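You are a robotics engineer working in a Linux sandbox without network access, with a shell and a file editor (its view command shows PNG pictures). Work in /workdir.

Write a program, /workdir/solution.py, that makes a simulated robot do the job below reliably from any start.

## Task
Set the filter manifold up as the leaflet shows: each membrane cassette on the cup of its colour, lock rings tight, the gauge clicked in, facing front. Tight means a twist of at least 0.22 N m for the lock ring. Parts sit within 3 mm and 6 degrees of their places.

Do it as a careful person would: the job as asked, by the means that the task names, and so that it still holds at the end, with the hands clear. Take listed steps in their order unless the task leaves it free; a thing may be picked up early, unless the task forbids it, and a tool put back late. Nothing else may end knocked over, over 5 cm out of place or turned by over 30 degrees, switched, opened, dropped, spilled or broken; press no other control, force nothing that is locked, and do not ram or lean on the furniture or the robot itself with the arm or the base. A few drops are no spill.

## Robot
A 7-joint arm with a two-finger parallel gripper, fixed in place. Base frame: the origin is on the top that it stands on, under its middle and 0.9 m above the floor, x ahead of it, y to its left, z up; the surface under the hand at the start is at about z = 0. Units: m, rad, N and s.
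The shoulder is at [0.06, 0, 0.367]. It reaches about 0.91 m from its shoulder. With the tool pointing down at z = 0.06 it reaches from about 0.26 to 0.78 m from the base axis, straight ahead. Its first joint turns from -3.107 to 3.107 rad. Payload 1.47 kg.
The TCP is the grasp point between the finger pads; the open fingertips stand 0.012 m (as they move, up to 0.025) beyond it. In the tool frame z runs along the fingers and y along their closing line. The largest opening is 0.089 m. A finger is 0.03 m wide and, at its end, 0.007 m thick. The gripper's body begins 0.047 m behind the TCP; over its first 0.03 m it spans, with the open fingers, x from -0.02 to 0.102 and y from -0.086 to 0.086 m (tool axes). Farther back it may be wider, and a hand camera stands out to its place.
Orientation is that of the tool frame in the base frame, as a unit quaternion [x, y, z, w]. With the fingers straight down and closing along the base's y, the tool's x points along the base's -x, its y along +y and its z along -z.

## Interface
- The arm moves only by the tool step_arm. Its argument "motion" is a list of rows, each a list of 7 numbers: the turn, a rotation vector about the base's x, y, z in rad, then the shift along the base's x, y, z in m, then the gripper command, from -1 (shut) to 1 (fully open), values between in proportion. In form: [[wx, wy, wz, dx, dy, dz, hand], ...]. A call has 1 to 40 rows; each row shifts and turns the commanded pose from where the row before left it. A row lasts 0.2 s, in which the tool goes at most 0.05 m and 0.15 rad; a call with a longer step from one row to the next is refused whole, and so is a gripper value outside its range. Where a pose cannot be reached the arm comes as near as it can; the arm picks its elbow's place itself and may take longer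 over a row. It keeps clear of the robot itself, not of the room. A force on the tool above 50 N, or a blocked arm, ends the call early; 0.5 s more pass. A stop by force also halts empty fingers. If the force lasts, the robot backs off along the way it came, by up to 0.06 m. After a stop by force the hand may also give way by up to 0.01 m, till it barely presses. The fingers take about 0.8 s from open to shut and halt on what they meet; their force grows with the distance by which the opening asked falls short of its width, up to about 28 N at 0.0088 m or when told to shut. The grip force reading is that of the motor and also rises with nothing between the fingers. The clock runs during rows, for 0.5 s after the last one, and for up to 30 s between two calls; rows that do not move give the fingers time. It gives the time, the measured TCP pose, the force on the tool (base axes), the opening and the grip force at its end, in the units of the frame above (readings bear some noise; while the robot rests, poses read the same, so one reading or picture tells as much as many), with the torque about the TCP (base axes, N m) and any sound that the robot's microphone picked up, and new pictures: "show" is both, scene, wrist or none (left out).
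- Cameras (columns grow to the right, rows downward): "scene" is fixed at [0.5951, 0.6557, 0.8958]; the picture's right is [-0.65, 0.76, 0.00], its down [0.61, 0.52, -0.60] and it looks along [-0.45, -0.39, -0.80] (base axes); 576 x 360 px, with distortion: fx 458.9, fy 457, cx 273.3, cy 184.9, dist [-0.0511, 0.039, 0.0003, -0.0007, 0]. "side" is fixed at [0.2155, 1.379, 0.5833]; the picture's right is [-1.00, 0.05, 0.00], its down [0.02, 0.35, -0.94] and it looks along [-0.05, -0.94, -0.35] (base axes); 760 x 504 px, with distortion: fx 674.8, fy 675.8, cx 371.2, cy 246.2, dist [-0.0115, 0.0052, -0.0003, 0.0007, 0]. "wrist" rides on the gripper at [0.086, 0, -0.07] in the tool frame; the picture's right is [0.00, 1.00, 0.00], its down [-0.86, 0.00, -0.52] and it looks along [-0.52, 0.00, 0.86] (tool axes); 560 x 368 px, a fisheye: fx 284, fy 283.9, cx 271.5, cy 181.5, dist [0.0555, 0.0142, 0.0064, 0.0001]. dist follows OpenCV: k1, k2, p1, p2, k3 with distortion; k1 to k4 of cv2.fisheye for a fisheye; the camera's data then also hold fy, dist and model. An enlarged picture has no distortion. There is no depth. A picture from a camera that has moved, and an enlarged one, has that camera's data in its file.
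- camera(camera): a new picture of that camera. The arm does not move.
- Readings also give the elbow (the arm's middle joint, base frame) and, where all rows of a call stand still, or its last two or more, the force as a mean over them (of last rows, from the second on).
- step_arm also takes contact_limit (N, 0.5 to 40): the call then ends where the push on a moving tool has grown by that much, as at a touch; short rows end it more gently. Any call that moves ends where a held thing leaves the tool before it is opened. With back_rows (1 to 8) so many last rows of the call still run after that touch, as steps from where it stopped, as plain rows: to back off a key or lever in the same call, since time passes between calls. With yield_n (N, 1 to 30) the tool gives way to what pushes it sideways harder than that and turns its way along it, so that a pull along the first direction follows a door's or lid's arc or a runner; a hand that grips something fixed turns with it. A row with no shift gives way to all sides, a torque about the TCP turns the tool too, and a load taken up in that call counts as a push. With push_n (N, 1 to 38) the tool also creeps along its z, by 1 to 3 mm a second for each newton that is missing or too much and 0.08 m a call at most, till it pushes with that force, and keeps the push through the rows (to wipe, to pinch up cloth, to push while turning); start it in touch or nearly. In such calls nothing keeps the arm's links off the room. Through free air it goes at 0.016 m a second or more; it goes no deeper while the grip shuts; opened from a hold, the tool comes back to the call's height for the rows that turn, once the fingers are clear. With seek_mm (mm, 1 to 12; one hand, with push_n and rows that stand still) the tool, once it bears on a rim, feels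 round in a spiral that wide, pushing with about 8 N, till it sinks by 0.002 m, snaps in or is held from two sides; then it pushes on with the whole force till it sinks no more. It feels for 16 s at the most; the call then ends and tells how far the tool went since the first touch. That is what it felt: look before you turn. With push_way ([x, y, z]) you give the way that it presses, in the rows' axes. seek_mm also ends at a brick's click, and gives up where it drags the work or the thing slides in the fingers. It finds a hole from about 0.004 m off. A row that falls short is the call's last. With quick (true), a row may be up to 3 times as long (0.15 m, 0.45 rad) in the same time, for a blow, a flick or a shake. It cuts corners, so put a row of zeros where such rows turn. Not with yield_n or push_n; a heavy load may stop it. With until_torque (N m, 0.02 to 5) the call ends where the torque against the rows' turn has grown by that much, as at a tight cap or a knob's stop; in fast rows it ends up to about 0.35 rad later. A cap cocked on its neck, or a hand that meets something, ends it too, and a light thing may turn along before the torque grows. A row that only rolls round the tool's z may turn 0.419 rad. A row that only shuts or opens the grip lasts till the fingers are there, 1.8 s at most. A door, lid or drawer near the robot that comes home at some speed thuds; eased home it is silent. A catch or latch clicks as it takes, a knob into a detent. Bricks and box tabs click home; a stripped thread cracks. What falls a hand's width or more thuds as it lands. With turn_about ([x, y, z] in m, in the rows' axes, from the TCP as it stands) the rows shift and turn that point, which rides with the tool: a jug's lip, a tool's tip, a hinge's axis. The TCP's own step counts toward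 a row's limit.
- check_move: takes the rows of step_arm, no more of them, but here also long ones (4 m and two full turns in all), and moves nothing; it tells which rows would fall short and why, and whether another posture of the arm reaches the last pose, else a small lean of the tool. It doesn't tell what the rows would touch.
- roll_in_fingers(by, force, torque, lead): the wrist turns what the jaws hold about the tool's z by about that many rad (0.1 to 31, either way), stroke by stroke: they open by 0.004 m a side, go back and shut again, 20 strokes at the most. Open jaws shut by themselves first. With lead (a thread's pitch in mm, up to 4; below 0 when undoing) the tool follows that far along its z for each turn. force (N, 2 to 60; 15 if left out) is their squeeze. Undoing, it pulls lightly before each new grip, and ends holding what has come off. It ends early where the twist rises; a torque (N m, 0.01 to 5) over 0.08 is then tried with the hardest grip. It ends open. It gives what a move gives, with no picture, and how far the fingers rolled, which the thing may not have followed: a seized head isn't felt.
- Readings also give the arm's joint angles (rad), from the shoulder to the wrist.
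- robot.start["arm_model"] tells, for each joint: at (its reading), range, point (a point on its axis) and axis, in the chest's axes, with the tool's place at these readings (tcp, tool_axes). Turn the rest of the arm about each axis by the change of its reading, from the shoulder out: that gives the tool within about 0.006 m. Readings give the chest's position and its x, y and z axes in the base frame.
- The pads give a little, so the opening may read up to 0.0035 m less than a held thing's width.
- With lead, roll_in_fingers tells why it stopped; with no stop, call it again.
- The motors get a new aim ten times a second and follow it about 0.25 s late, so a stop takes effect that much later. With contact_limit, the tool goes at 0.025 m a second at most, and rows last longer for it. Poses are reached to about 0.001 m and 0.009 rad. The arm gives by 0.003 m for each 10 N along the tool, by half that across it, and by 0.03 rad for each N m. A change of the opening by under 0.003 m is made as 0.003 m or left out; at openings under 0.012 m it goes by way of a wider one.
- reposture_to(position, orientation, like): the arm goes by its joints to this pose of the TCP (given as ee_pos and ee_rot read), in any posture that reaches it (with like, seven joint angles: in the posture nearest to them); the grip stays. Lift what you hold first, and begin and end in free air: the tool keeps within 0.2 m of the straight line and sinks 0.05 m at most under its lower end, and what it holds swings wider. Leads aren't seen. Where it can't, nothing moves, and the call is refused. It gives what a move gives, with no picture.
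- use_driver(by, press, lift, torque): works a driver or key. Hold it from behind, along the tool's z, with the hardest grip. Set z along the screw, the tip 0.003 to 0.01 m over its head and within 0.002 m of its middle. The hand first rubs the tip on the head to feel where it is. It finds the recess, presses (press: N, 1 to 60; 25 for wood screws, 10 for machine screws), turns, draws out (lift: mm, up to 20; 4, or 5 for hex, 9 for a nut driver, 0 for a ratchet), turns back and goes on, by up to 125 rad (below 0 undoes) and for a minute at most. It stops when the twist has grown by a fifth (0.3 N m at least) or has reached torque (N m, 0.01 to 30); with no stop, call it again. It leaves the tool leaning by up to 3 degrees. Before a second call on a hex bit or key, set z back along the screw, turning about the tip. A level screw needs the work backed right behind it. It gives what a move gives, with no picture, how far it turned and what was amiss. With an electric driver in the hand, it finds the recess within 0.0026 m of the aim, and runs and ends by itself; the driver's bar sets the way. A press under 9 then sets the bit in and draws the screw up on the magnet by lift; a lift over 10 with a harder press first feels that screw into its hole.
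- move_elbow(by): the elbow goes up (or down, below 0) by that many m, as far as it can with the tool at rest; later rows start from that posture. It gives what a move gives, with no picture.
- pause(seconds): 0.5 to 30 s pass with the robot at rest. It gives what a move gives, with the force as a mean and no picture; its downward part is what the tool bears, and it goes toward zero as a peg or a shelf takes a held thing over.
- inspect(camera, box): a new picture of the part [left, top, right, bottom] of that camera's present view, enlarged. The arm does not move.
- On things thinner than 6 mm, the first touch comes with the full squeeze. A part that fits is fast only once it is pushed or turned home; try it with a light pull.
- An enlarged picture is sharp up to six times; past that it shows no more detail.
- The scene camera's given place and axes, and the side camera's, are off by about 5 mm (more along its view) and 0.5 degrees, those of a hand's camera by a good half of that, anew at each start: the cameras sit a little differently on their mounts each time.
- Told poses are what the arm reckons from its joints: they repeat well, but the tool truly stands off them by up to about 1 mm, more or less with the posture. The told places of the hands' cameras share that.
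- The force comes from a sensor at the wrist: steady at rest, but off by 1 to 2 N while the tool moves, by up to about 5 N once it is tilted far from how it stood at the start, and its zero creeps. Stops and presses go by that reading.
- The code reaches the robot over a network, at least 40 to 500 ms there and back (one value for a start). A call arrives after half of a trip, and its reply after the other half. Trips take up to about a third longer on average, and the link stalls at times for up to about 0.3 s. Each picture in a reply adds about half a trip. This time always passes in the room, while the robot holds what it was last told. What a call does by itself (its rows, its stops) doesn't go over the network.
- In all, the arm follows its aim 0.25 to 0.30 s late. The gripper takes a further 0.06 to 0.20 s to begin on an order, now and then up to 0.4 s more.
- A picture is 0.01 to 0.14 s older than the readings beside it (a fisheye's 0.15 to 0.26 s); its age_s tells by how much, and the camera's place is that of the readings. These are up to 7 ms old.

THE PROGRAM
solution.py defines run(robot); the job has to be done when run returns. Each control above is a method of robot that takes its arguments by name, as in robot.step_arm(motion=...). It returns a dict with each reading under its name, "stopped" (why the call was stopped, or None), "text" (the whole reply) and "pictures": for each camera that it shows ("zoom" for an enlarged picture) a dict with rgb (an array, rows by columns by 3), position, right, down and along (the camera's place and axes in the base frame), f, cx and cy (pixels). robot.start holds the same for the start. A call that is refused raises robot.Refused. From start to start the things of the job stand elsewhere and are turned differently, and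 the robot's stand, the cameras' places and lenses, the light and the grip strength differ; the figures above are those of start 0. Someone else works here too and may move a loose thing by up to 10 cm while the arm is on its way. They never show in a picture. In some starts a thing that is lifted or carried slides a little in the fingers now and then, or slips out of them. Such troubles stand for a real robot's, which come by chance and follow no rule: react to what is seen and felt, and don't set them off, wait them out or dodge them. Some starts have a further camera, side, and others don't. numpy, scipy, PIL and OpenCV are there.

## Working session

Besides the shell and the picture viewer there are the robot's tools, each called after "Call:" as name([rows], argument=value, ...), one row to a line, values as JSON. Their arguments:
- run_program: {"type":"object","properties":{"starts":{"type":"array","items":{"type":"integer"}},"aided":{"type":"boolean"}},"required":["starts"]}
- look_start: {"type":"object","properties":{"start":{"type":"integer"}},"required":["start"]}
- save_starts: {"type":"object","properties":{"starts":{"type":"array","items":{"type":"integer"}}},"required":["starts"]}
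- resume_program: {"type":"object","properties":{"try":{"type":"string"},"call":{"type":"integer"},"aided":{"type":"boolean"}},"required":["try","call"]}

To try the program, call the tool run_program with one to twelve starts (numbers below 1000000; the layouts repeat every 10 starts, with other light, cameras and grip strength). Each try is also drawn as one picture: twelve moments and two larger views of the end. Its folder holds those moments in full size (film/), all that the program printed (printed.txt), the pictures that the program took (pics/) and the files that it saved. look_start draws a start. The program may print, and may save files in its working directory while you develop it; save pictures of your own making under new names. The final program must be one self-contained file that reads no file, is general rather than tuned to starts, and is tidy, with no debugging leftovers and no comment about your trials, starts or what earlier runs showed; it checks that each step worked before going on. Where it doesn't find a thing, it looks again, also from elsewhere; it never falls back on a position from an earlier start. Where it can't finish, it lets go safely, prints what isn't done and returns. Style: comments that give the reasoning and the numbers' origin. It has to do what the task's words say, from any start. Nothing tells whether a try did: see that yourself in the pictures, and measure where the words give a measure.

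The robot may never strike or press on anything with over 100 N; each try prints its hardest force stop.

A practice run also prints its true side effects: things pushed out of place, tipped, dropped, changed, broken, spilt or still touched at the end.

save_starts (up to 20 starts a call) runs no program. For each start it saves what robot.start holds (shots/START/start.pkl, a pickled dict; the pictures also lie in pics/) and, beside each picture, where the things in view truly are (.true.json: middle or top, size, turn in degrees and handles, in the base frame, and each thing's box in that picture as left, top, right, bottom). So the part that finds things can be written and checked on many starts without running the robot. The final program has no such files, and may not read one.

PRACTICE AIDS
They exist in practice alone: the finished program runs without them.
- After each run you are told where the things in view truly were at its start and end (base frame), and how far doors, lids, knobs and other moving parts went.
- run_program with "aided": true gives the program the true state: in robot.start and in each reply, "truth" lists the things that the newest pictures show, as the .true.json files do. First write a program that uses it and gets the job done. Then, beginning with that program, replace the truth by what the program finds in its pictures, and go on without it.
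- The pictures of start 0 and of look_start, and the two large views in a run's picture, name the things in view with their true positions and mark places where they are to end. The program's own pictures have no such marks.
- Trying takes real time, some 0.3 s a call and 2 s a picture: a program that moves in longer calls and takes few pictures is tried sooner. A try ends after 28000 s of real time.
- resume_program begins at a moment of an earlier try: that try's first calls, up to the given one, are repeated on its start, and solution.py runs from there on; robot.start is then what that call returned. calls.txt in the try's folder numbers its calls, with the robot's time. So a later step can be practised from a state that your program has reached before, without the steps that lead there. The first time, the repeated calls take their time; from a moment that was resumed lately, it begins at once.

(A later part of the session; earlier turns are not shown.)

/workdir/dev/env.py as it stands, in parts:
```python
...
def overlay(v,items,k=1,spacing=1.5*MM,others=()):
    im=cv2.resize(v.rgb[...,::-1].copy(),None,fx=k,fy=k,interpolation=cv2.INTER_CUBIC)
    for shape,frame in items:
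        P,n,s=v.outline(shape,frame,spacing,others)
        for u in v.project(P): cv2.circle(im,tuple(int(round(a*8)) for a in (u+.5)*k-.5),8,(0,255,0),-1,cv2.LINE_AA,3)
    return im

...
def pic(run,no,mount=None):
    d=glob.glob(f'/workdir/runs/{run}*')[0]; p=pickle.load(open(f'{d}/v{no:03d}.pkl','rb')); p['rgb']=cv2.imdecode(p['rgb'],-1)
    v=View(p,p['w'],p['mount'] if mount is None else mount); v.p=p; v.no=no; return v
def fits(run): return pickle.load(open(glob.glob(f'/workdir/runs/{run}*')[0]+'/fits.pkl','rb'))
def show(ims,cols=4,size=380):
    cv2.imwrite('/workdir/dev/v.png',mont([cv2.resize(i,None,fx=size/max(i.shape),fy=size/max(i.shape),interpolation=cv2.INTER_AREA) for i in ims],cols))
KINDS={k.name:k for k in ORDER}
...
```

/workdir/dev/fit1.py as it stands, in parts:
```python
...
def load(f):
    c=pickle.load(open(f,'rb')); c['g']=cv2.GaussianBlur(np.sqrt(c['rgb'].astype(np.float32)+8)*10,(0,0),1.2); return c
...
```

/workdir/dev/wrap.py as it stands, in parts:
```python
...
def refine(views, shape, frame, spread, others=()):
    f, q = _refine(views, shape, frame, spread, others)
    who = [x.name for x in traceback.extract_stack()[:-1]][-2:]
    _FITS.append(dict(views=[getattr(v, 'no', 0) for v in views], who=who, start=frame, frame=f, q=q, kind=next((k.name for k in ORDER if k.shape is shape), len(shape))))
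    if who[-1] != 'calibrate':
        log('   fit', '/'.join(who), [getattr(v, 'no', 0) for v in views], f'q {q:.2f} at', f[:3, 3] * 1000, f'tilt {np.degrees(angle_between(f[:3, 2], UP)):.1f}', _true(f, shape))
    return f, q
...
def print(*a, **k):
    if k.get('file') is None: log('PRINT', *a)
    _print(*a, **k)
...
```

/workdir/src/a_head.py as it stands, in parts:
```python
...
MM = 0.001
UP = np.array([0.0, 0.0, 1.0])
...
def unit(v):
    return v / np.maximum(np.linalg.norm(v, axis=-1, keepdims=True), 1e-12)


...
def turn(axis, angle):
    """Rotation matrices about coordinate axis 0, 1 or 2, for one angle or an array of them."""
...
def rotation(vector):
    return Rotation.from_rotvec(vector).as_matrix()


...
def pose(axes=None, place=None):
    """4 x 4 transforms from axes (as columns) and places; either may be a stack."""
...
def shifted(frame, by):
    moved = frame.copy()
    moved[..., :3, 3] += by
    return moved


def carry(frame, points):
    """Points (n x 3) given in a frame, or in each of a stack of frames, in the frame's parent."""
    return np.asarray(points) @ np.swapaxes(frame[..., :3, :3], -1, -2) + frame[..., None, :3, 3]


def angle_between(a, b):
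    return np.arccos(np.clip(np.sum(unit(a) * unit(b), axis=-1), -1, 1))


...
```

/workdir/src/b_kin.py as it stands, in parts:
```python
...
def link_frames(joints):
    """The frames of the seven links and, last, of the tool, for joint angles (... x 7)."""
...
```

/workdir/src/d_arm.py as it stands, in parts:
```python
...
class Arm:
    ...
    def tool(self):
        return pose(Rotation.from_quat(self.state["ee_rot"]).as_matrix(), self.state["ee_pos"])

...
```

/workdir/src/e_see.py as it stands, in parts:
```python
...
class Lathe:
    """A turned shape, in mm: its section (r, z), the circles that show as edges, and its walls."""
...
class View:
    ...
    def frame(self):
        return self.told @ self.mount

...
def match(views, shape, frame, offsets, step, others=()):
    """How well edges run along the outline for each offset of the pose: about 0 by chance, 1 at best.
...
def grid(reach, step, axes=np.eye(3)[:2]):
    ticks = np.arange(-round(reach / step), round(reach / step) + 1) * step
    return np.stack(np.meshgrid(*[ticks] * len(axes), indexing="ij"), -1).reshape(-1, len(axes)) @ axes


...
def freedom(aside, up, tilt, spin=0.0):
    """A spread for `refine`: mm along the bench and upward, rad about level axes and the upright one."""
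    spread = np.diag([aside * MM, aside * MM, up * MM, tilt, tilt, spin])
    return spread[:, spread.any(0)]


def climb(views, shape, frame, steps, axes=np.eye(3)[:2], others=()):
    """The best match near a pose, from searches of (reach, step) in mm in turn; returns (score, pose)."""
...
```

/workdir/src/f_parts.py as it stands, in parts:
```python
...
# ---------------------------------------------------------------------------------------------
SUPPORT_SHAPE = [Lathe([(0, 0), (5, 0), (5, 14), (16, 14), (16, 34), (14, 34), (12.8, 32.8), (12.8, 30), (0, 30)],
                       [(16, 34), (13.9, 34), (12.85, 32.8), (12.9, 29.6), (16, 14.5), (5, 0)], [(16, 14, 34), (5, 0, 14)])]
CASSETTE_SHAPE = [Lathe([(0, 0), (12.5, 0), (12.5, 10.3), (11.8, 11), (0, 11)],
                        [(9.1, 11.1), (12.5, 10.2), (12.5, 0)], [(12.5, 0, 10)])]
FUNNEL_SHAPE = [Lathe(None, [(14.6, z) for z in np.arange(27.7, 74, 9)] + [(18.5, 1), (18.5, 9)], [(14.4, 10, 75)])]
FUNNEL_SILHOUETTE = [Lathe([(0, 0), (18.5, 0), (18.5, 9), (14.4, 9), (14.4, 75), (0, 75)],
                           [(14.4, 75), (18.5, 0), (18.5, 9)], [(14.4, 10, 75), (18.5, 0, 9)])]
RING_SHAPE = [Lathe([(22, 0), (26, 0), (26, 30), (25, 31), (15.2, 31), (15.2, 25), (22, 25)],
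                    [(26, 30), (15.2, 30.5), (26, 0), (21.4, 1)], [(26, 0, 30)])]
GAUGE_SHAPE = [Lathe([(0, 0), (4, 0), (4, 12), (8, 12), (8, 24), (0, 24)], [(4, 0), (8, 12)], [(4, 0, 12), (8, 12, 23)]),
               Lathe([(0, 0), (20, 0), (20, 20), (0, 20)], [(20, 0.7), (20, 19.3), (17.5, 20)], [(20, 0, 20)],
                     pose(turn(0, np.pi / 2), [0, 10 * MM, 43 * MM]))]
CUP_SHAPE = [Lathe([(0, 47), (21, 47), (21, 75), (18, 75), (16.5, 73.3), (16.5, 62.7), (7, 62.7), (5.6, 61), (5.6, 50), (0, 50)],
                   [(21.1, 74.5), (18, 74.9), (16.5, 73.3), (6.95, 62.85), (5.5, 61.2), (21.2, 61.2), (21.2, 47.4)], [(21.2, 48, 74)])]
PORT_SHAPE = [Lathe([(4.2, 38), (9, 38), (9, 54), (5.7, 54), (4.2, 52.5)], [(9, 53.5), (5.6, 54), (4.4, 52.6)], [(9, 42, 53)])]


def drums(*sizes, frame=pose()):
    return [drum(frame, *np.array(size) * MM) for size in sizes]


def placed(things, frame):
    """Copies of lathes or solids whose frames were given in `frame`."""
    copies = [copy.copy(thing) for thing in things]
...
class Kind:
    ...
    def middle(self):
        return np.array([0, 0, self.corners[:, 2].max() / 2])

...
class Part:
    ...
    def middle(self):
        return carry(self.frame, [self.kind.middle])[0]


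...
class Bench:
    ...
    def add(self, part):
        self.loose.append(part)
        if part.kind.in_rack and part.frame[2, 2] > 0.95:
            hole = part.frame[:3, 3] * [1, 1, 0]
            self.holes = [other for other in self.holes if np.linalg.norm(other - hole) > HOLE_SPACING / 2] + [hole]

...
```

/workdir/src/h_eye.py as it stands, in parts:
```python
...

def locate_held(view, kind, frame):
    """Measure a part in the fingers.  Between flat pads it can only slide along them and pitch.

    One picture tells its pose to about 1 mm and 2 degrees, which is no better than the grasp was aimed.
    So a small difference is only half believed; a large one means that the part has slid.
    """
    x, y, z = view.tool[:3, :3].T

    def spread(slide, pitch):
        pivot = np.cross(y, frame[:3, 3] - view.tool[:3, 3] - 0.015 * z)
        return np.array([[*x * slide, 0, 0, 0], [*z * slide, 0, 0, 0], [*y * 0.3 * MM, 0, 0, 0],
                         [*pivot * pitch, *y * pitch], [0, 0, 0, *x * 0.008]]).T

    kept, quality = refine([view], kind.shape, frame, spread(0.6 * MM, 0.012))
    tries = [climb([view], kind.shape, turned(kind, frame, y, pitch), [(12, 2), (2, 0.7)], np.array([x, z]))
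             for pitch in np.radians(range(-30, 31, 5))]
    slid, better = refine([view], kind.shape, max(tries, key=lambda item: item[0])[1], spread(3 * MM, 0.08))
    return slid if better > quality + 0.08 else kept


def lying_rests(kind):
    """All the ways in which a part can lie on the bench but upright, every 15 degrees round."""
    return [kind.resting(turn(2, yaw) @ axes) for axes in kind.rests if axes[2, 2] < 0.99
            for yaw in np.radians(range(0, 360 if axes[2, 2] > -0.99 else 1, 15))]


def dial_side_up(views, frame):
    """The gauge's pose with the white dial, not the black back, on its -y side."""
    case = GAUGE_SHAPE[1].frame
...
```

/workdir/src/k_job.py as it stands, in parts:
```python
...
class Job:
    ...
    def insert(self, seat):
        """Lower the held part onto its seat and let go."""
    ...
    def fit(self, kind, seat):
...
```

Call:
run_program(starts=[24,25,28,22], aided=true)

```text
start 24: the program ran to its end; ended at 217 s after 133 calls; force stops 2, the hardest at 50 N; side effects: none; picture: runs/033_start24/film.png
truly, at the start (base frame, m): filter manifold middle [0.286, 0.244, 0.038], turned -88.0 degrees; filter support middle [0.189, 0.069, 0.023], turned -94.0 degrees; blue membrane cassette middle [0.279, 0.538, 0.006], turned -94.0 degrees; filter funnel middle [0.131, 0.42, 0.038], turned -98.0 degrees; filter support middle [0.184, 0.009, 0.023], turned -94.0 degrees; yellow membrane cassette middle [0.081, 0.58, 0.006], turned -91.0 degrees; filter funnel middle [0.298, 0.456, 0.038], turned -70.0 degrees; filter support middle [0.18, -0.051, 0.023], turned -94.0 degrees; red membrane cassette middle [0.119, 0.489, 0.006], turned -97.0 degrees; filter funnel middle [0.388,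 0.608, 0.038], turned -115.0 degrees; lock ring middle [0.3, 0.018, 0.016], turned -91.0 degrees; lock ring middle [0.305, -0.051, 0.016], turned -92.0 degrees; lock ring middle [0.39, -0.093, 0.016], turned -78.0 degrees; vacuum gauge middle [0.176, -0.111, 0.04], turned -94.0 degrees; filter manifold leaflet middle [0.502, 0.203, 0.133], turned -99.0 degrees
truly, at the end (base frame, m): filter manifold middle [0.286, 0.244, 0.038], turned -88.0 degrees; filter support middle [0.189, 0.069, 0.023], turned -94.0 degrees; blue membrane cassette middle [0.279, 0.538, 0.006], turned -94.0 degrees; filter funnel middle [0.131, 0.42, 0.038], turned -98.0 degrees; filter support middle [0.184, 0.009, 0.023], turned -94.0 degrees; yellow membrane cassette middle [0.081, 0.58, 0.006], turned -91.0 degrees; filter funnel middle [0.298, 0.456, 0.038], turned -70.0 degrees; filter support middle [0.18, -0.051, 0.023], turned -94.0 degrees; red membrane cassette middle [0.119, 0.489, 0.006], turned -97.0 degrees; filter funnel middle [0.388, 0.608, 0.038], turned -115.0 degrees; lock ring middle [0.3, 0.018, 0.016], turned -91.0 degrees; lock ring middle [0.305, -0.051, 0.016], turned -92.0 degrees; lock ring middle [0.39, -0.093, 0.016], turned -78.0 degrees; vacuum gauge middle [0.176, -0.111, 0.04], turned -94.0 degrees; stem holder middle [0.182, -0.021, 0.01], turned -94.0 degrees

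start 25: the program ran to its end; ended at 270 s after 136 calls; force stops 0; side effects: none; picture: runs/033_start25/film.png
truly, at the start (base frame, m): filter manifold middle [0.313, 0.261, 0.038], turned -87.0 degrees; filter support middle [0.2, 0.154, 0.023], turned -93.0 degrees; blue membrane cassette middle [0.078, 0.515, 0.006], turned -56.0 degrees; filter funnel middle [0.267, 0.519, 0.038], turned -119.0 degrees; filter support middle [0.198, 0.094, 0.023], turned -93.0 degrees; yellow membrane cassette middle [0.122, 0.612, 0.006], turned -114.0 degrees; filter funnel middle [0.236, 0.589, 0.038], turned -51.0 degrees; filter support middle [0.195, 0.034, 0.023], turned -93.0 degrees; red membrane cassette middle [0.14, 0.44, 0.006], turned -88.0 degrees; filter funnel middle [0.297, 0.674, 0.038], turned -66.0 degrees; lock ring middle [0.359, 0.027, 0.016], turned -84.0 degrees; lock ring middle [0.312, -0.052, 0.016], turned -109.0 degrees; lock ring middle [0.184, -0.177, 0.016], turned -94.0 degrees; vacuum gauge middle [0.192, -0.026, 0.04], turned -93.0 degrees; filter manifold leaflet middle [0.551, 0.237, 0.133], turned -93.0 degrees; stem holder middle [0.196, 0.064, 0.01], turned -93.0 degrees
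truly, at the end (base frame, m): filter manifold middle [0.313, 0.261, 0.038], turned -87.0 degrees; filter support middle [0.2, 0.154, 0.023], turned -93.0 degrees; blue membrane cassette middle [0.078, 0.515, 0.006], turned -56.0 degrees; filter funnel middle [0.267, 0.519, 0.038], turned -119.0 degrees; filter support middle [0.198, 0.094, 0.023], turned -93.0 degrees; yellow membrane cassette middle [0.122, 0.612, 0.006], turned -114.0 degrees; filter funnel middle [0.236, 0.589, 0.038], turned -51.0 degrees; filter support middle [0.195, 0.034, 0.023], turned -93.0 degrees; red membrane cassette middle [0.14, 0.44, 0.006], turned -88.0 degrees; filter funnel middle [0.297, 0.674, 0.038], turned -66.0 degrees; lock ring middle [0.359, 0.027, 0.016], turned -84.0 degrees; lock ring middle [0.312, -0.052, 0.016], turned -109.0 degrees; lock ring middle [0.184, -0.177, 0.016], turned -94.0 degrees; vacuum gauge middle [0.192, -0.026, 0.04], turned -93.0 degrees; stem holder middle [0.196, 0.064, 0.01], turned -93.0 degrees

start 28: the program ran to its end; ended at 248 s after 135 calls; force stops 0; side effects: none; picture: runs/033_start28/film.png
truly, at the start (base frame, m): filter manifold middle [0.224, -0.21, 0.038], turned -109.0 degrees; filter support middle [0.148, -0.435, 0.023], turned -75.0 degrees; blue membrane cassette middle [0.173, 0.053, 0.006], turned -54.0 degrees; filter funnel middle [0.369, 0.007, 0.038], turned -103.0 degrees; filter support middle [0.164, -0.493, 0.023], turned -75.0 degrees; yellow membrane cassette middle [0.31, 0.105, 0.006], turned -52.0 degrees; filter funnel middle [0.236, 0.089, 0.038], turned -91.0 degrees; filter support middle [0.18, -0.55, 0.023], turned -75.0 degrees; red membrane cassette middle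 [0.292, 0.028, 0.006], turned -90.0 degrees; filter funnel middle [0.384, 0.166, 0.038], turned -105.0 degrees; lock ring middle [0.383, -0.433, 0.016], turned -79.0 degrees; lock ring middle [0.298, -0.509, 0.016], turned -113.0 degrees; lock ring middle [0.369, -0.654, 0.016], turned -101.0 degrees; vacuum gauge middle [0.196, -0.608, 0.04], turned -75.0 degrees; lock nut middle [0.31, 0.38, 0.011], turned -90.0 degrees; filter manifold leaflet middle [0.569, -0.326, 0.133], turned -102.0 degrees
truly, at the end (base frame, m): filter manifold middle [0.224, -0.21, 0.038], turned -109.0 degrees; filter support middle [0.148, -0.435, 0.023], turned -75.0 degrees; blue membrane cassette middle [0.173, 0.053, 0.006], turned -54.0 degrees; filter funnel middle [0.369, 0.007, 0.038], turned -103.0 degrees; filter support middle [0.164, -0.493, 0.023], turned -75.0 degrees; yellow membrane cassette middle [0.31, 0.105, 0.006], turned -52.0 degrees; filter funnel middle [0.236, 0.089, 0.038], turned -91.0 degrees; filter support middle [0.18, -0.55, 0.023], turned -75.0 degrees; red membrane cassette middle [0.292, 0.028, 0.006], turned -90.0 degrees; filter funnel middle [0.384, 0.166, 0.038], turned -105.0 degrees; lock ring middle [0.383, -0.433, 0.016], turned -79.0 degrees; lock ring middle [0.298, -0.509, 0.016], turned -113.0 degrees; lock ring middle [0.369, -0.654, 0.016], turned -101.0 degrees; vacuum gauge middle [0.196, -0.608, 0.04], turned -75.0 degrees; ball pot middle [0.207, 0.332, 0.018], turned -82.0 degrees; lock nut middle [0.31, 0.38, 0.011], turned -90.0 degrees

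start 22: the program ran to its end; ended at 211 s after 133 calls; force stops 0; side effects: none; picture: runs/033_start22/film.png
truly, at the start (base frame, m): filter manifold middle [0.472, -0.157, 0.038], turned -24.0 degrees; filter support middle [0.566, -0.394, 0.023], turned -26.0 degrees; blue membrane cassette middle [0.318, 0.112, 0.006], turned -36.0 degrees; filter funnel middle [0.355, 0.039, 0.038], turned -72.0 degrees; filter support middle [0.62, -0.42, 0.023], turned -26.0 degrees; yellow membrane cassette middle [0.201, 0.027, 0.006], turned -34.0 degrees; filter funnel middle [0.302, 0.186, 0.038], turned -53.0 degrees; filter support middle [0.673, -0.447, 0.023], turned -26.0 degrees; red membrane cassette middle [0.2, -0.067, 0.006], turned -8.0 degrees; filter funnel middle [0.195, 0.191, 0.038], turned -49.0 degrees; lock ring middle [0.728, -0.179, 0.016], turned -57.0 degrees; lock ring middle [0.691, -0.264, 0.016], turned -57.0 degrees; lock ring middle [0.837, -0.268, 0.016], turned -56.0 degrees; vacuum gauge middle [0.727, -0.473, 0.04], turned -26.0 degrees; filter manifold leaflet middle [0.63, 0.102, 0.133], turned -38.0 degrees
truly, at the end (base frame, m): filter manifold middle [0.472, -0.157, 0.038], turned -24.0 degrees; filter support middle [0.566, -0.394, 0.023], turned -26.0 degrees; blue membrane cassette middle [0.318, 0.112, 0.006], turned -36.0 degrees; filter funnel middle [0.355, 0.039, 0.038], turned -72.0 degrees; filter support middle [0.62, -0.42, 0.023], turned -26.0 degrees; yellow membrane cassette middle [0.201, 0.027, 0.006], turned -34.0 degrees; filter funnel middle [0.302, 0.186, 0.038], turned -53.0 degrees; filter support middle [0.673, -0.447, 0.023], turned -26.0 degrees; red membrane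 cassette middle [0.2, -0.067, 0.006], turned -8.0 degrees; filter funnel middle [0.195, 0.191, 0.038], turned -49.0 degrees; lock ring middle [0.728, -0.179, 0.016], turned -57.0 degrees; lock ring middle [0.691, -0.264, 0.016], turned -57.0 degrees; lock ring middle [0.837, -0.268, 0.016], turned -56.0 degrees; vacuum gauge middle [0.727, -0.473, 0.04], turned -26.0 degrees; ball pot middle [0.053, 0.24, 0.018], turned -37.0 degrees
```

```bash
cd /workdir; grep -h far runs/033*/log.txt | head -1; cat > dev/t.py <<'E'
exec(open('/workdir/dev/env.py').read())
np.set_printoptions(precision=2)
D=sum([pickle.load(open(f,'rb')) for f in glob.glob('/workdir/runs/033*/D.pkl')],[])
def sv(q):
    F=link_frames(q); ax=np.array([F[i][:3,2-i%2] for i in range(7)]); J=np.c_[np.cross(ax,F[7][:3,3]-np.array([f[:3,3] for f in F[:7]])),.3*ax]; return np.linalg.svd(J)[1][-1]
print(len(D),sum(d[2] is None for d in D),{d[3] for d in D})
dev=np.array([np.abs(d[2]-d[1]).max() for d in D if d[2] is not None]); print(np.percentile(dev,[10,50,75,90,97,100]))
for d in D:
    if d[2] is None: print('no ',d[1],'%.3f'%sv(d[1]),link_frames(d[1])[-1][:3,3],'%.2f'%np.abs(d[0]-d[1]).max())
for d in D:
    if d[2] is not None and np.abs(d[2]-d[1]).max()>.4: print('dev',d[1],'%.3f'%sv(d[1]),d[2]-d[1])
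E
python dev/t.py | head -120
```

```text
[3 3s] far it found no way there; nothing moved
525 16 {None, 'the force on the tool passed its limit at 50 N (the readings are from after the stop); the commanded pose is now the measured one', 'it found no way there; nothing moved'}
[0.01 0.03 0.06 0.09 0.19 0.65]
no  [ 1.02 -0.1  -0.26  2.88  2.7  -0.57 -0.51] 0.075 [0.19 0.02 0.15] 0.67
no  [-1.81 -0.74  0.14  3.09 -2.49 -0.36  2.32] 0.053 [ 0.11 -0.2   0.19] 0.23
no  [-2.22 -0.19  0.02  2.96 -2.56 -0.78  0.42] 0.088 [ 0.12 -0.12  0.19] 0.68
no  [-2.47 -0.44  1.39  2.81 -2.49 -0.82  2.69] 0.051 [ 0.16 -0.08  0.16] 0.73
no  [-0.77  0.07  0.36  2.81 -2.7  -0.71  0.28] 0.098 [0.17 0.06 0.16] 0.79
no  [-1.52 -0.71  0.74  3.03 -2.93 -0.35 -2.43] 0.065 [ 0.12 -0.17  0.17] 0.41
no  [-0.87  0.35  1.27  2.57  2.81 -1.01  0.38] 0.061 [0.19 0.02 0.2 ] 0.64
no  [-0.69 -0.21  0.12  2.89 -2.72 -0.64 -2.46] 0.084 [0.2  0.01 0.17] 0.78
no  [ 0.73 -0.54  0.7   3.02  2.8  -0.34 -1.71] 0.046 [0.21 0.13 0.18] 0.67
no  [ 0.06 -0.52  0.92  3.03  2.93 -0.25 -1.76] 0.043 [0.24 0.04 0.16] 1.34
no  [-0.26 -0.38  0.51  2.89 -2.82 -0.62  0.82] 0.074 [0.18 0.06 0.17] 0.66
no  [ 0.4  -0.35  0.51  2.92 -2.82 -0.56  1.07] 0.068 [0.12 0.12 0.16] 1.32
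no  [-1.32  0.26  2.49  2.89  2.8  -0.49 -2.04] 0.052 [0.14 0.12 0.15] 0.67
no  [-0.66 -0.24  1.26  2.95  0.7  -0.43  0.  ] 0.028 [0.45 0.09 0.23] 0.70
no  [-0.58 -0.22  1.32  3.    1.39 -0.38 -0.22] 0.023 [0.38 0.01 0.19] 1.39
no  [-0.5  -0.21  1.39  3.06  2.09 -0.33 -0.45] 0.019 [ 0.27 -0.03  0.15] 2.08
dev [-0.6   0.02  0.19  2.8  -1.92 -0.7   0.23] 0.062 [ 0.42  0.   -0.42  0.    0.01 -0.01 -0.01]
dev [-0.57 -0.31  0.1   2.49 -0.51 -0.73 -1.21] 0.059 [ 0.55  0.04 -0.28  0.    0.59  0.03 -0.09]
dev [-1.3  -0.35  0.47  2.56 -1.27 -0.77 -1.09] 0.059 [ 0.62  0.03 -0.32 -0.05  0.65  0.04 -0.12]
```

```bash
cd /workdir && cat > dev/t.py <<'E'
exec(open('/workdir/dev/env.py').read())
np.set_printoptions(precision=1)
for run in ('028_start1','028_start2','028_start5','028_start9','030_start20','030_start23','030_start25','030_start26','030_start28'):
    s=''; seen=set()
    try: F=fits(run)
    except Exception: continue
    for f in F:
        if f['who'][0]!='measure_grasp' or f['views'][0] in seen: continue
        seen.add(f['views'][0]); K=KINDS[f['kind']]
        p=pickle.load(open(glob.glob(f'/workdir/runs/{run}')[0]+f"/v{f['views'][0]:03d}.pkl",'rb')); T=[t for t in p['truth'] if t['name'].endswith(K.name)]
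        mid=carry(f['start'],[K.middle])[0]
        if not T: continue
        t=min(T,key=lambda t:np.linalg.norm(mid-t['centre'])); e=p['tool'][:3,:3].T@(t['centre']-mid)*1000
        if np.abs(e).max()>2.2 or t['tilt']>1: s+=f" [{K.name[:4]} v{f['views'][0]} {e} t{t['tilt']}]"
    print(run,len(seen),s)
E
python dev/t.py; grep -h -B3 -A1 "slipped" runs/028_start[12]/log.txt | cut -c1-200
```

```text
028_start1 17 
028_start2 9 
028_start5 1 
028_start9 1  [supp v43 [-2.4 -0.1  0.6] t0]
030_start20 22  [funn v83 [-2.4 -0.1  0.6] t0] [funn v187 [0.3 0.3 0.7] t94]
030_start23 23  [supp v50 [0.  0.5 5.3] t0] [supp v61 [ 1.  -0.2  1.9] t4] [cass v97 [ 4.4 -0.6 -4.3] t7] [funn v108 [-0.7 -0.  21.2] t0] [funn v109 [ 0.5 -0.2 11.8] t0] [funn v111 [-1.5  0.3  8.5] t1] [funn v113 [ 1.4 -0.5 10.5] t1] [funn v115 [ 1.6  0.4 -3. ] t1]
030_start25 18 
030_start26 18  [supp v57 [ 1.8 -0.3  4.1] t3] [supp v58 [ 0.8 -0.2  0.6] t2] [cass v73 [ 0.2 -0.4  2.2] t0] [funn v89 [ 0.9 -0.4 -2.6] t1] [funn v94 [ 0.6 -0.6 -2.4] t1]
030_start28 31  [cass v66 [ 2.   0.3 -1. ] t2] [funn v82 [ 0.2  0.3 -1.9] t2] [funn v87 [ 0.8  0.1 -2.8] t1] [funn v89 [2.9 0.1 6.3] t0] [funn v91 [ 3.6 -0.   5.9] t0] [funn v93 [ 1.8 -0.3  7.7] t0] [funn v95 [1.6 0.1 8. ] t0] [funn v97 [1.7 0.1 7.6] t0] [funn v99 [ 1.8 -0.1  7.3] t0] [funn v101 [1.5 0.5 7.6] t1] [funn v103 [ 1.5 -0.1  7.4] t0] [funn v105 [ 1.7 -0.6  7.8] t1] [funn v107 [1.  0.1 6.8] t1] [funn v109 [1.7 0.  6.6] t1] [funn v111 [ 1.6 -0.3  6.9] t1] [funn v113 [1.3 0.2 6.4] t1] [funn v115 [1.8 0.3 6.3] t1] [funn v117 [ 1.3 -0.2  6.3] t1]
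[441 688s]    fit measure_grasp/locate_held [106] q 0.46 at [241.8 390.   75.2] tilt 0.2 funnel err [-0.3  0.8 -0.3] truetilt 0
[441 688s]    fit measure_grasp/locate_held [106] q 0.48 at [241.9 390.   75.1] tilt 0.2 funnel err [-0.2  0.8 -0.4] truetilt 0
[442 690s]    reposture_to stop: the held thing left the tool; the commanded pose is now the  heard None F [0.8, 0.1, 0.2] z 0.2238
[442 690s] PRINT funnel for the yellow seat: the part slipped out of the fingers
[442 690s] transfer funnel lean 0 cost 0.1 (1s)
```

```bash
cd /workdir && python - <<'E'
import sys,re; sys.path.insert(0,'dev'); from sub import sub
s=open('src/f_parts.py').read()
a=s.index('SUPPORT_SHAPE ='); b=s.index('def drums(')
s=s[:a]+'''SUPPORT_SHAPE = [Lathe([(0, 0), (5, 0), (5, 14), (16, 14), (16, 34), (14, 34), (12.8, 32.8), (12.8, 30), (0, 30)],
                       [(16.1, 34.1), (13.9, 34.1), (12.9, 33), (12.9, 29.9), (16.1, 14.9), (5, 1)],
                       [(16.1, 15, 34), (5, 1, 14)])]
CASSETTE_SHAPE = [Lathe([(0, 0), (12.5, 0), (12.5, 10.3), (11.8, 11), (0, 11)],
                        [(9.07, 11.2), (12.52, 10.15), (12.53, 0.6)], [(12.53, 0.6, 10)])]
# A funnel is clear, but only the near halves of its lines show well, and the top one all round.
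FUNNEL_SECTION = [(0, 0), (18.5, 0), (18.5, 9), (14.5, 9), (14.5, 66), (0, 66)]
FUNNEL_RIMS = [(18.55, 0.85), (18.65, 9.5), (14.6, 74.7)]
FUNNEL_SHAPE = [Lathe(FUNNEL_SECTION, FUNNEL_RIMS + [(14.8, 25.9 + 9 * k) for k in range(6)], [(14.6, 10, 75)])]
FUNNEL_SILHOUETTE = [Lathe(FUNNEL_SECTION, FUNNEL_RIMS, [(14.6, 10, 75), (18.6, 0, 9)])]
RING_SHAPE = [Lathe([(22, 0), (26, 0), (26, 30), (25, 31), (15.2, 31), (15.2, 25), (22, 25)],
                    [(26, 30.1), (15.2, 30.55), (25.85, 0), (21.5, 1)], [(26, 0, 30)])]
GAUGE_SHAPE = [Lathe([(0, 0), (4, 0), (4, 12), (8, 12), (8, 24), (0, 24)], [(4, 0), (8, 12)], [(4, 0, 12), (8, 12, 23)]),
               Lathe([(0, 0), (20, 0), (20, 20), (0, 20)], [(20, 0.8), (20, 19.2), (17.5, 20)], [(20, 0, 20)],
                     pose(turn(0, np.pi / 2), [0, 10 * MM, 43 * MM]))]
CUP_SHAPE = [Lathe([(0, 47), (21, 47), (21, 75), (18, 75), (16.5, 73.3), (16.5, 62.7), (7, 62.7), (5.6, 61), (0, 61)],
                   [(21.1, 74.5), (18, 74.9), (16.5, 73.3), (6.95, 62.85), (5.5, 61.2), (21.2, 61.2), (21.2, 47.4)],
                   [(21.2, 48, 74)])]
PORT_SHAPE = [Lathe([(4.2, 38), (9, 38), (9, 54), (5.7, 54), (4.2, 52.5)],
                    [(9, 53.5), (5.6, 54), (4.4, 52.6)], [(9, 42, 53)])]


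'''+s[b:]
open('src/f_parts.py','w').write(s)
s=open('src/h_eye.py').read()
a=s.index('def locate_held'); b=s.index('def lying_rests')
s=s[:a]+'''def locate_held(view, kind, frame):
    """Measure a part in the fingers; returns (pose, quality).  Between flat pads it can only slide and pitch.

    One picture tells its pose to about 1 mm and 2 degrees, which is no better than the grasp was aimed.
    So a small difference is only half believed; a large one means that it has slid, and that is downward.
    """
    x, y, z = view.tool[:3, :3].T
    side = unit(np.cross(y, UP))
    down, pads = np.cross(y, side), view.tool[:3, 3] + 0.015 * z

    def spread(sink, slide, pitch):
        pivot = np.cross(y, frame[:3, 3] - pads)
        return np.array([[*down * sink * MM, 0, 0, 0], [*side * slide * MM, 0, 0, 0], [*y * 0.3 * MM, 0, 0, 0],
                         [*pivot * pitch, *y * pitch], [0, 0, 0, *x * 0.008]]).T

    kept = refine([view], kind.shape, frame, spread(0.6, 0.6, 0.012))
    sinks, slides = np.meshgrid(np.arange(-0.012, 2 * kind.middle[2], MM), np.arange(-7, 8) * MM)
    offsets, tries = np.outer(sinks, down) + np.outer(slides, side), []
    for pitch in np.radians(range(-32, 33, 4)):
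        pitched = pose(rotation(pitch * y), pads) @ shifted(frame, -pads)
        scores = match([view], kind.shape, pitched, offsets, MM) - 15 * np.abs(slides.ravel()) - 0.2 * abs(pitch)
        tries.append((scores.max(), shifted(pitched, offsets[scores.argmax()])))
    slid = max((refine([view], kind.shape, start, spread(2, 0.7, 0.05))
                for _, start in sorted(tries, key=lambda item: -item[0])[:3]), key=lambda fit: fit[1])
    return slid if slid[1] > kept[1] + 0.08 else kept


'''+s[b:]
open('src/h_eye.py','w').write(s)
E
cat > dev/held.py <<'E'
exec(open('/workdir/dev/env.py').read())
np.set_printoptions(precision=1)
R={}; t0=time.time()
for run in sys.argv[1:]:
    seen=set(); 
    for f in fits(run):
        if f['who'][0]!='measure_grasp' or f['views'][0] in seen: continue
        seen.add(f['views'][0]); K=KINDS[f['kind']]; v=pic(run,f['views'][0]); T=[t for t in v.p['truth'] if t['name'].endswith(K.name)]
        mid=carry(f['start'],[K.middle])[0]
        if not T or run=='030_start28' and v.no>92: continue
        t=min(T,key=lambda t:np.linalg.norm(mid-t['centre']))
        g,q=locate_held(v,K,f['start']); d=(carry(g,[K.middle])[0]-t['centre'])*1000; side=unit(np.cross(v.tool[:3,1],UP)); tilt=np.degrees(angle_between(g[:3,2],UP))
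        e=np.array([d@side,d@v.tool[:3,1],d[2],tilt-t['tilt']]); R.setdefault(K.name,[]).append([*e,q*100])
        if np.abs(e).max()>1.8 or np.linalg.norm(mid-t['centre'])>.003: print(run,v.no,K.name,e,'q %.2f'%q,'prior off',(mid-t['centre'])*1000,t['tilt'])
for k,r in R.items(): print(k,len(r),np.mean(r,0),np.std(r,0),np.min(r,0)[-1].round())
print(time.time()-t0)
E
python dev/held.py 028_start1 028_start2 030_start20 030_start23 030_start25 030_start26 030_start28
```

```text
030_start23 50 support [ 0.7 -0.5  0.4  0.2] q 0.75 prior off [-0.2  0.5  5.3] 0
030_start23 97 cassette [ 5.9  0.6 -2.7 -0.6] q 0.54 prior off [-4.9  0.3 -3.7] 7
030_start23 108 funnel [0.2 0.  0.4 0.4] q 0.55 prior off [ 0.   0.8 21.2] 0
030_start23 109 funnel [ 0.   0.1 -0.2  0.4] q 0.49 prior off [-0.1 -0.5 11.8] 0
030_start23 111 funnel [-0.6 -0.3  0.9  0.2] q 0.50 prior off [0.4 1.4 8.6] 1
030_start23 113 funnel [ 0.9  0.4 -0.9 -0.8] q 0.47 prior off [ 0.2 -1.5 10.5] 1
030_start23 115 funnel [ 1.7 -0.4 -1.3 -0.4] q 0.56 prior off [-0.7 -1.5 -3. ] 1
030_start26 57 support [-1.1  0.3  1.  -1.4] q 0.49 prior off [-0.3 -0.5  4.4] 3
030_start28 66 cassette [ 1.9 -0.2 -0.5 -1.6] q 0.88 prior off [-1.7  1.5 -0.5] 2
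030_start28 89 funnel [-0.3 -0.1 -0.2  0.2] q 0.71 prior off [-0.9  0.8  6.8] 0
030_start28 91 funnel [ 0.3  0.  -0.3  0.5] q 0.71 prior off [-1.6  1.   6.6] 0
support 43 [-0.3  0.2  0.5  0.1 75.8] [0.6 0.5 0.4 0.5 7. ] 49.0
cassette 40 [ 0.4  0.2  0.1  0.  89.6] [1.1 0.5 0.7 0.4 7.3] 54.0
funnel 42 [-0.1  0.1  0.3  0.3 62.5] [0.7 0.4 0.6 0.5 8.8] 42.0
52.45926356315613
```

```bash
cd /workdir && cat > dev/t.py <<'E'
exec(open('/workdir/dev/env.py').read())
np.set_printoptions(precision=1)
ims=[]
for run,no in (('030_start23',96),('030_start23',97),('030_start26',57),('030_start28',66)):
    f=[f for f in fits(run) if f['views']==[no]][0]; K=KINDS[f['kind']]; v=pic(run,no); g,q=locate_held(v,K,f['start'])
    ims+= [overlay(v,[(K.shape,g)],1,2*MM)]; print(q)
show(ims,4,450)
E
python dev/t.py; grep -B6 -A8 "\[97\]" runs/030_start23/log.txt | cut -c1-170
```

```text
0.9287973040449133
0.5351492554113607
0.49238830805002665
0.8772914508293589
[358 550s] transfer cassette lean 0 cost 0.3 (1s)
[362 555s]    fit measure_part/locate [95] q 0.95 at [171.2 255.8  -0.1] tilt 0.1 cassette err [ 0.2 -0.2 -0.6] truetilt 0
[365 561s] go_in short 0.1 F [-0.1, 0.0, 0.1] miss [-0.6  0.8] (0s)
[366 562s] squeeze w 0.0248 F [0.0, 0.0, 0.3] (0s)
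[370 567s]    fit measure_grasp/locate_held [96] q 0.24 at [170.5 256.9  91.3] tilt 0.3 cassette err [ 0.5  0.9 -0.2] truetilt 0
[370 567s]    fit measure_grasp/locate_held [96] q 0.41 at [170.4 251.9  87.3] tilt 6.9 cassette err [ 0.4 -4.8 -4.2] truetilt 0
[374 572s]    fit measure_grasp/locate_held [97] q 0.43 at [323.2  -8.7 141.9] tilt 0.1 cassette err [-4.8  0.3 -3.6] truetilt 7
[374 572s]    fit measure_grasp/locate_held [97] q 0.89 at [325.4  -9.2 145.4] tilt 8.2 cassette err [-1.9 -0.3 -0.2] truetilt 7
[375 572s]    fit bring/measure_seat [98] q 0.55 at [317.2  -8.2   0.1] tilt 0.0 
[378 576s]    fit measure_grasp/locate_held [99] q 0.88 at [316.   -7.8 142.4] tilt 0.1 cassette err [-2.   0.2 -1.1] truetilt 1
[378 576s]    fit measure_grasp/locate_held [99] q 0.88 at [316.4  -7.8 142.6] tilt 0.4 cassette err [-1.7  0.2 -0.9] truetilt 1
[379 576s]    fit bring/measure_seat [100] q 0.55 at [317.   -8.    0.1] tilt 0.0 
[382 581s] go_in short -0.1 F [-0.8, 0.0, 0.5] miss [-0.1 -0.2] (0s)
[387 586s]    fit g/sits [101] q 0.94 at [317.2  -8.1  79.4] tilt 0.3 cassette err [-0.8 -0.2 -0.1] truetilt 0
[387 586s] sits cassette red True (0s)
[387 586s] === fit funnel blue
```

View /workdir/dev/v.png

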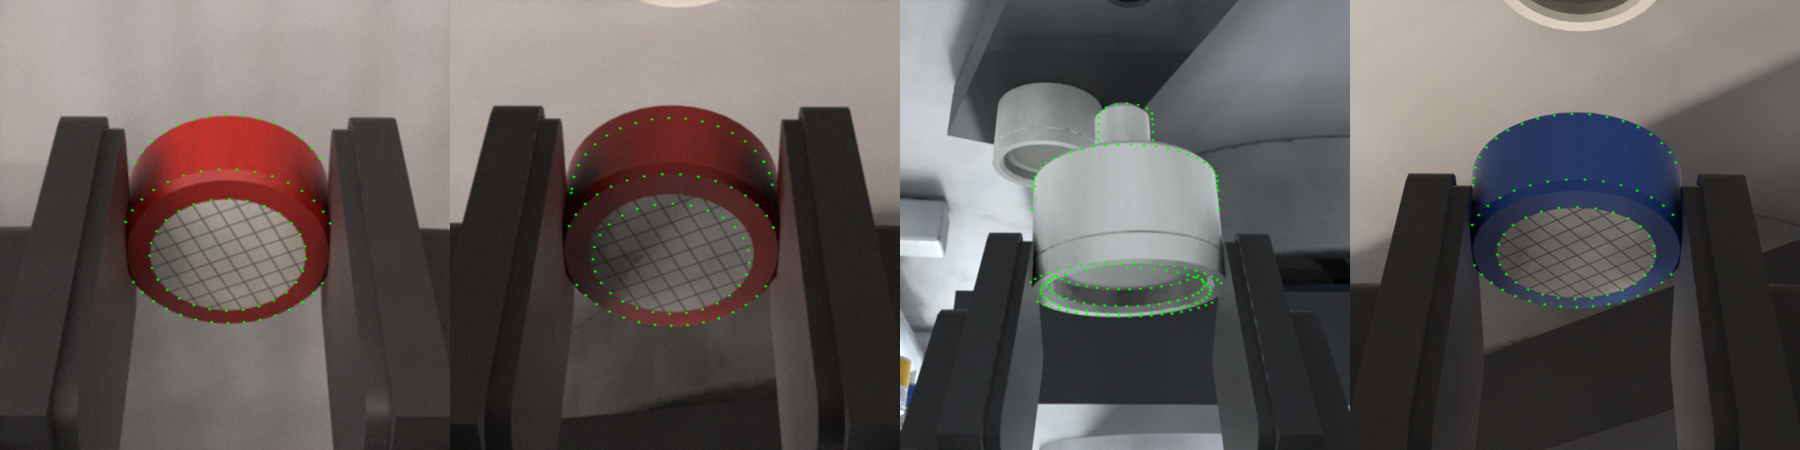

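```bash
cd /workdir && python - <<'E'
import sys,re; sys.path.insert(0,'dev'); from sub import sub
s=open('src/h_eye.py').read()
a=s.index('    def spread(sink'); b=s.index('def lying_rests')
s=s[:a]+'''    def spread(sink, slide, pitch):
        pivot = np.cross(y, frame[:3, 3] - pads)
        return np.array([[*down * sink * MM, 0, 0, 0], [*side * slide * MM, 0, 0, 0], [*y * 0.5 * MM, 0, 0, 0],
                         [*pivot * pitch, *y * pitch], [0, 0, 0, *x * 0.008]]).T

    def best(start, offsets, step):
        scores = match([view], kind.shape, start, offsets, step)
        scores -= 8 * np.abs((start[:3, 3] + offsets - pitched[:3, 3]) @ side) + 0.15 * abs(pitch)
        return scores.max(), shifted(start, offsets[scores.argmax()])

    sinks, slides = np.meshgrid(np.arange(-0.008, 2 * kind.middle[2], 1.5 * MM), np.arange(-9, 10, 1.5) * MM)
    tries = []
    for pitch in np.radians(range(-32, 33, 4)):
        pitched = pose(rotation(pitch * y), pads) @ shifted(frame, -pads)
        _, start = best(pitched, np.outer(sinks, down) + np.outer(slides, side), 1.5 * MM)
        tries.append(best(start, grid(1.5 * MM, 0.5 * MM, np.array([down, side, y])), 0.5 * MM))
    slid = max((refine([view], kind.shape, start, spread(2, 0.7, 0.05))
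                for _, start in sorted(tries, key=lambda item: -item[0])[:3]), key=lambda fit: fit[1])
    kept = refine([view], kind.shape, frame, spread(0.6, 0.6, 0.012))
    return slid if slid[1] > kept[1] + 0.08 else kept


'''+s[b:]
open('src/h_eye.py','w').write(s)
E
python dev/held.py 028_start1 028_start2 030_start20 030_start23 030_start25 030_start26 030_start28
```

```text
030_start23 50 support [ 0.1 -0.6  0.8  0.5] q 0.74 prior off [-0.2  0.5  5.3] 0
030_start23 97 cassette [ 3.3  0.7 -1.3  2.1] q 0.60 prior off [-4.9  0.3 -3.7] 7
030_start23 104 funnel [-4.4 -0.2  6.   3.7] q 0.59 prior off [-1.5 -0.7 -1.8] 0
030_start23 108 funnel [-0.   0.   0.9  0.6] q 0.60 prior off [ 0.   0.8 21.2] 0
030_start23 109 funnel [ 0.   0.1 -0.2  0.4] q 0.49 prior off [-0.1 -0.5 11.8] 0
030_start23 111 funnel [ 0.9 -0.5 -0.6 -0.7] q 0.46 prior off [0.4 1.4 8.6] 1
030_start23 113 funnel [ 1.5  0.4 -1.3 -0.4] q 0.51 prior off [ 0.2 -1.5 10.5] 1
030_start23 115 funnel [ 1.7 -0.4 -1.3 -0.4] q 0.56 prior off [-0.7 -1.5 -3. ] 1
030_start26 57 support [-1.1  0.3  1.1 -1.3] q 0.50 prior off [-0.3 -0.5  4.4] 3
030_start28 66 cassette [ 1.9 -0.2 -0.5 -1.6] q 0.88 prior off [-1.7  1.5 -0.5] 2
030_start28 89 funnel [-1.2 -0.1  0.5  1. ] q 0.70 prior off [-0.9  0.8  6.8] 0
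030_start28 91 funnel [ 0.6  0.1 -0.1  0.8] q 0.75 prior off [-1.6  1.   6.6] 0
support 43 [-0.3  0.2  0.5  0.1 76.4] [0.6 0.5 0.4 0.5 6.8] 50.0
cassette 40 [ 0.3  0.2  0.1  0.1 90. ] [0.8 0.5 0.5 0.6 6.6] 60.0
funnel 42 [-0.3  0.1  0.5  0.3 62.4] [1.  0.4 1.1 0.8 8.8] 43.0
64.9278621673584
```

```bash
cd /workdir && cat > dev/t.py <<'E'
exec(open('/workdir/dev/env.py').read())
np.set_printoptions(precision=1)
ims=[]; _r=refine
def refine(*a):
    g,q=_r(*a); print('  ',(carry(a[2],[K.middle])[0]-t)*1000,'->',(carry(g,[K.middle])[0]-t)*1000,round(q,2),match([v],K.shape,g,np.zeros((1,3)),.5*MM).round(2)); return g,q
for run,no in (('030_start23',104),('030_start23',111),('030_start23',113)):
    f=[f for f in fits(run) if f['views']==[no]][0]; K=KINDS[f['kind']]; v=pic(run,no)
    t=min([t['centre'] for t in v.p['truth'] if 'funnel' in t['name']],key=lambda c:np.linalg.norm(c-f['start'][:3,3]))
    g,q=locate_held(v,K,f['start'])
    ims+= [overlay(v,[(K.shape,g)],1,2*MM)]
    _,g=climb([v],K.shape,pose(place=t-K.middle),[(2,.5)],v.frame[:3,:2].T); g,q=refine([v],K.shape,g,freedom(1,1,.02)); print()
show(ims,3,560)
E
python dev/t.py
```

```text
   [ 0.1 -0.2  1.2] -> [-0.  -0.1  1.2] 0.58 [0.8]
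   [-4.1 -2.5 -4. ] -> [-4.2 -2.5 -4.2] 0.54 [0.8]
   [3.7 2.9 6.4] -> [3.5 2.7 6. ] 0.59 [0.8]
   [-1.5 -0.7 -1.8] -> [-1.6 -0.8 -1.2] 0.4 [0.6]
   [-0.7 -0.5  0.5] -> [-0.6 -0.2  0.3] 0.58 [0.8]

   [-0.5 -0.4 -0.4] -> [-0.8 -0.6 -0.6] 0.46 [0.7]
   [-2.9 -5.6 -8.9] -> [-2.9 -5.4 -8.6] 0.43 [0.6]
   [0.1 0.8 0.6] -> [0.1 1.  0.7] 0.28 [0.5]
   [0.4 1.4 8.6] -> [0.7 1.3 8.7] 0.08 [0.1]
   [-0.6 -0.2  0.3] -> [-0.6 -0.2  0.1] 0.5 [0.7]

   [ 0.2 -1.5 -1. ] -> [ 0.1 -1.6 -1.3] 0.51 [0.7]
   [  1.9   4.6 -63.8] -> [  2.5   4.8 -63.9] 0.22 [0.5]
   [  2.6   5.6 -62.6] -> [  2.4   5.8 -62.2] 0.17 [0.4]
   [ 0.2 -1.5 10.5] -> [ 0.2 -1.2 10.7] 0.08 [0.1]
   [-0.1 -0.4  0.3] -> [ 0.3 -0.7  0.1] 0.53 [0.7]
```

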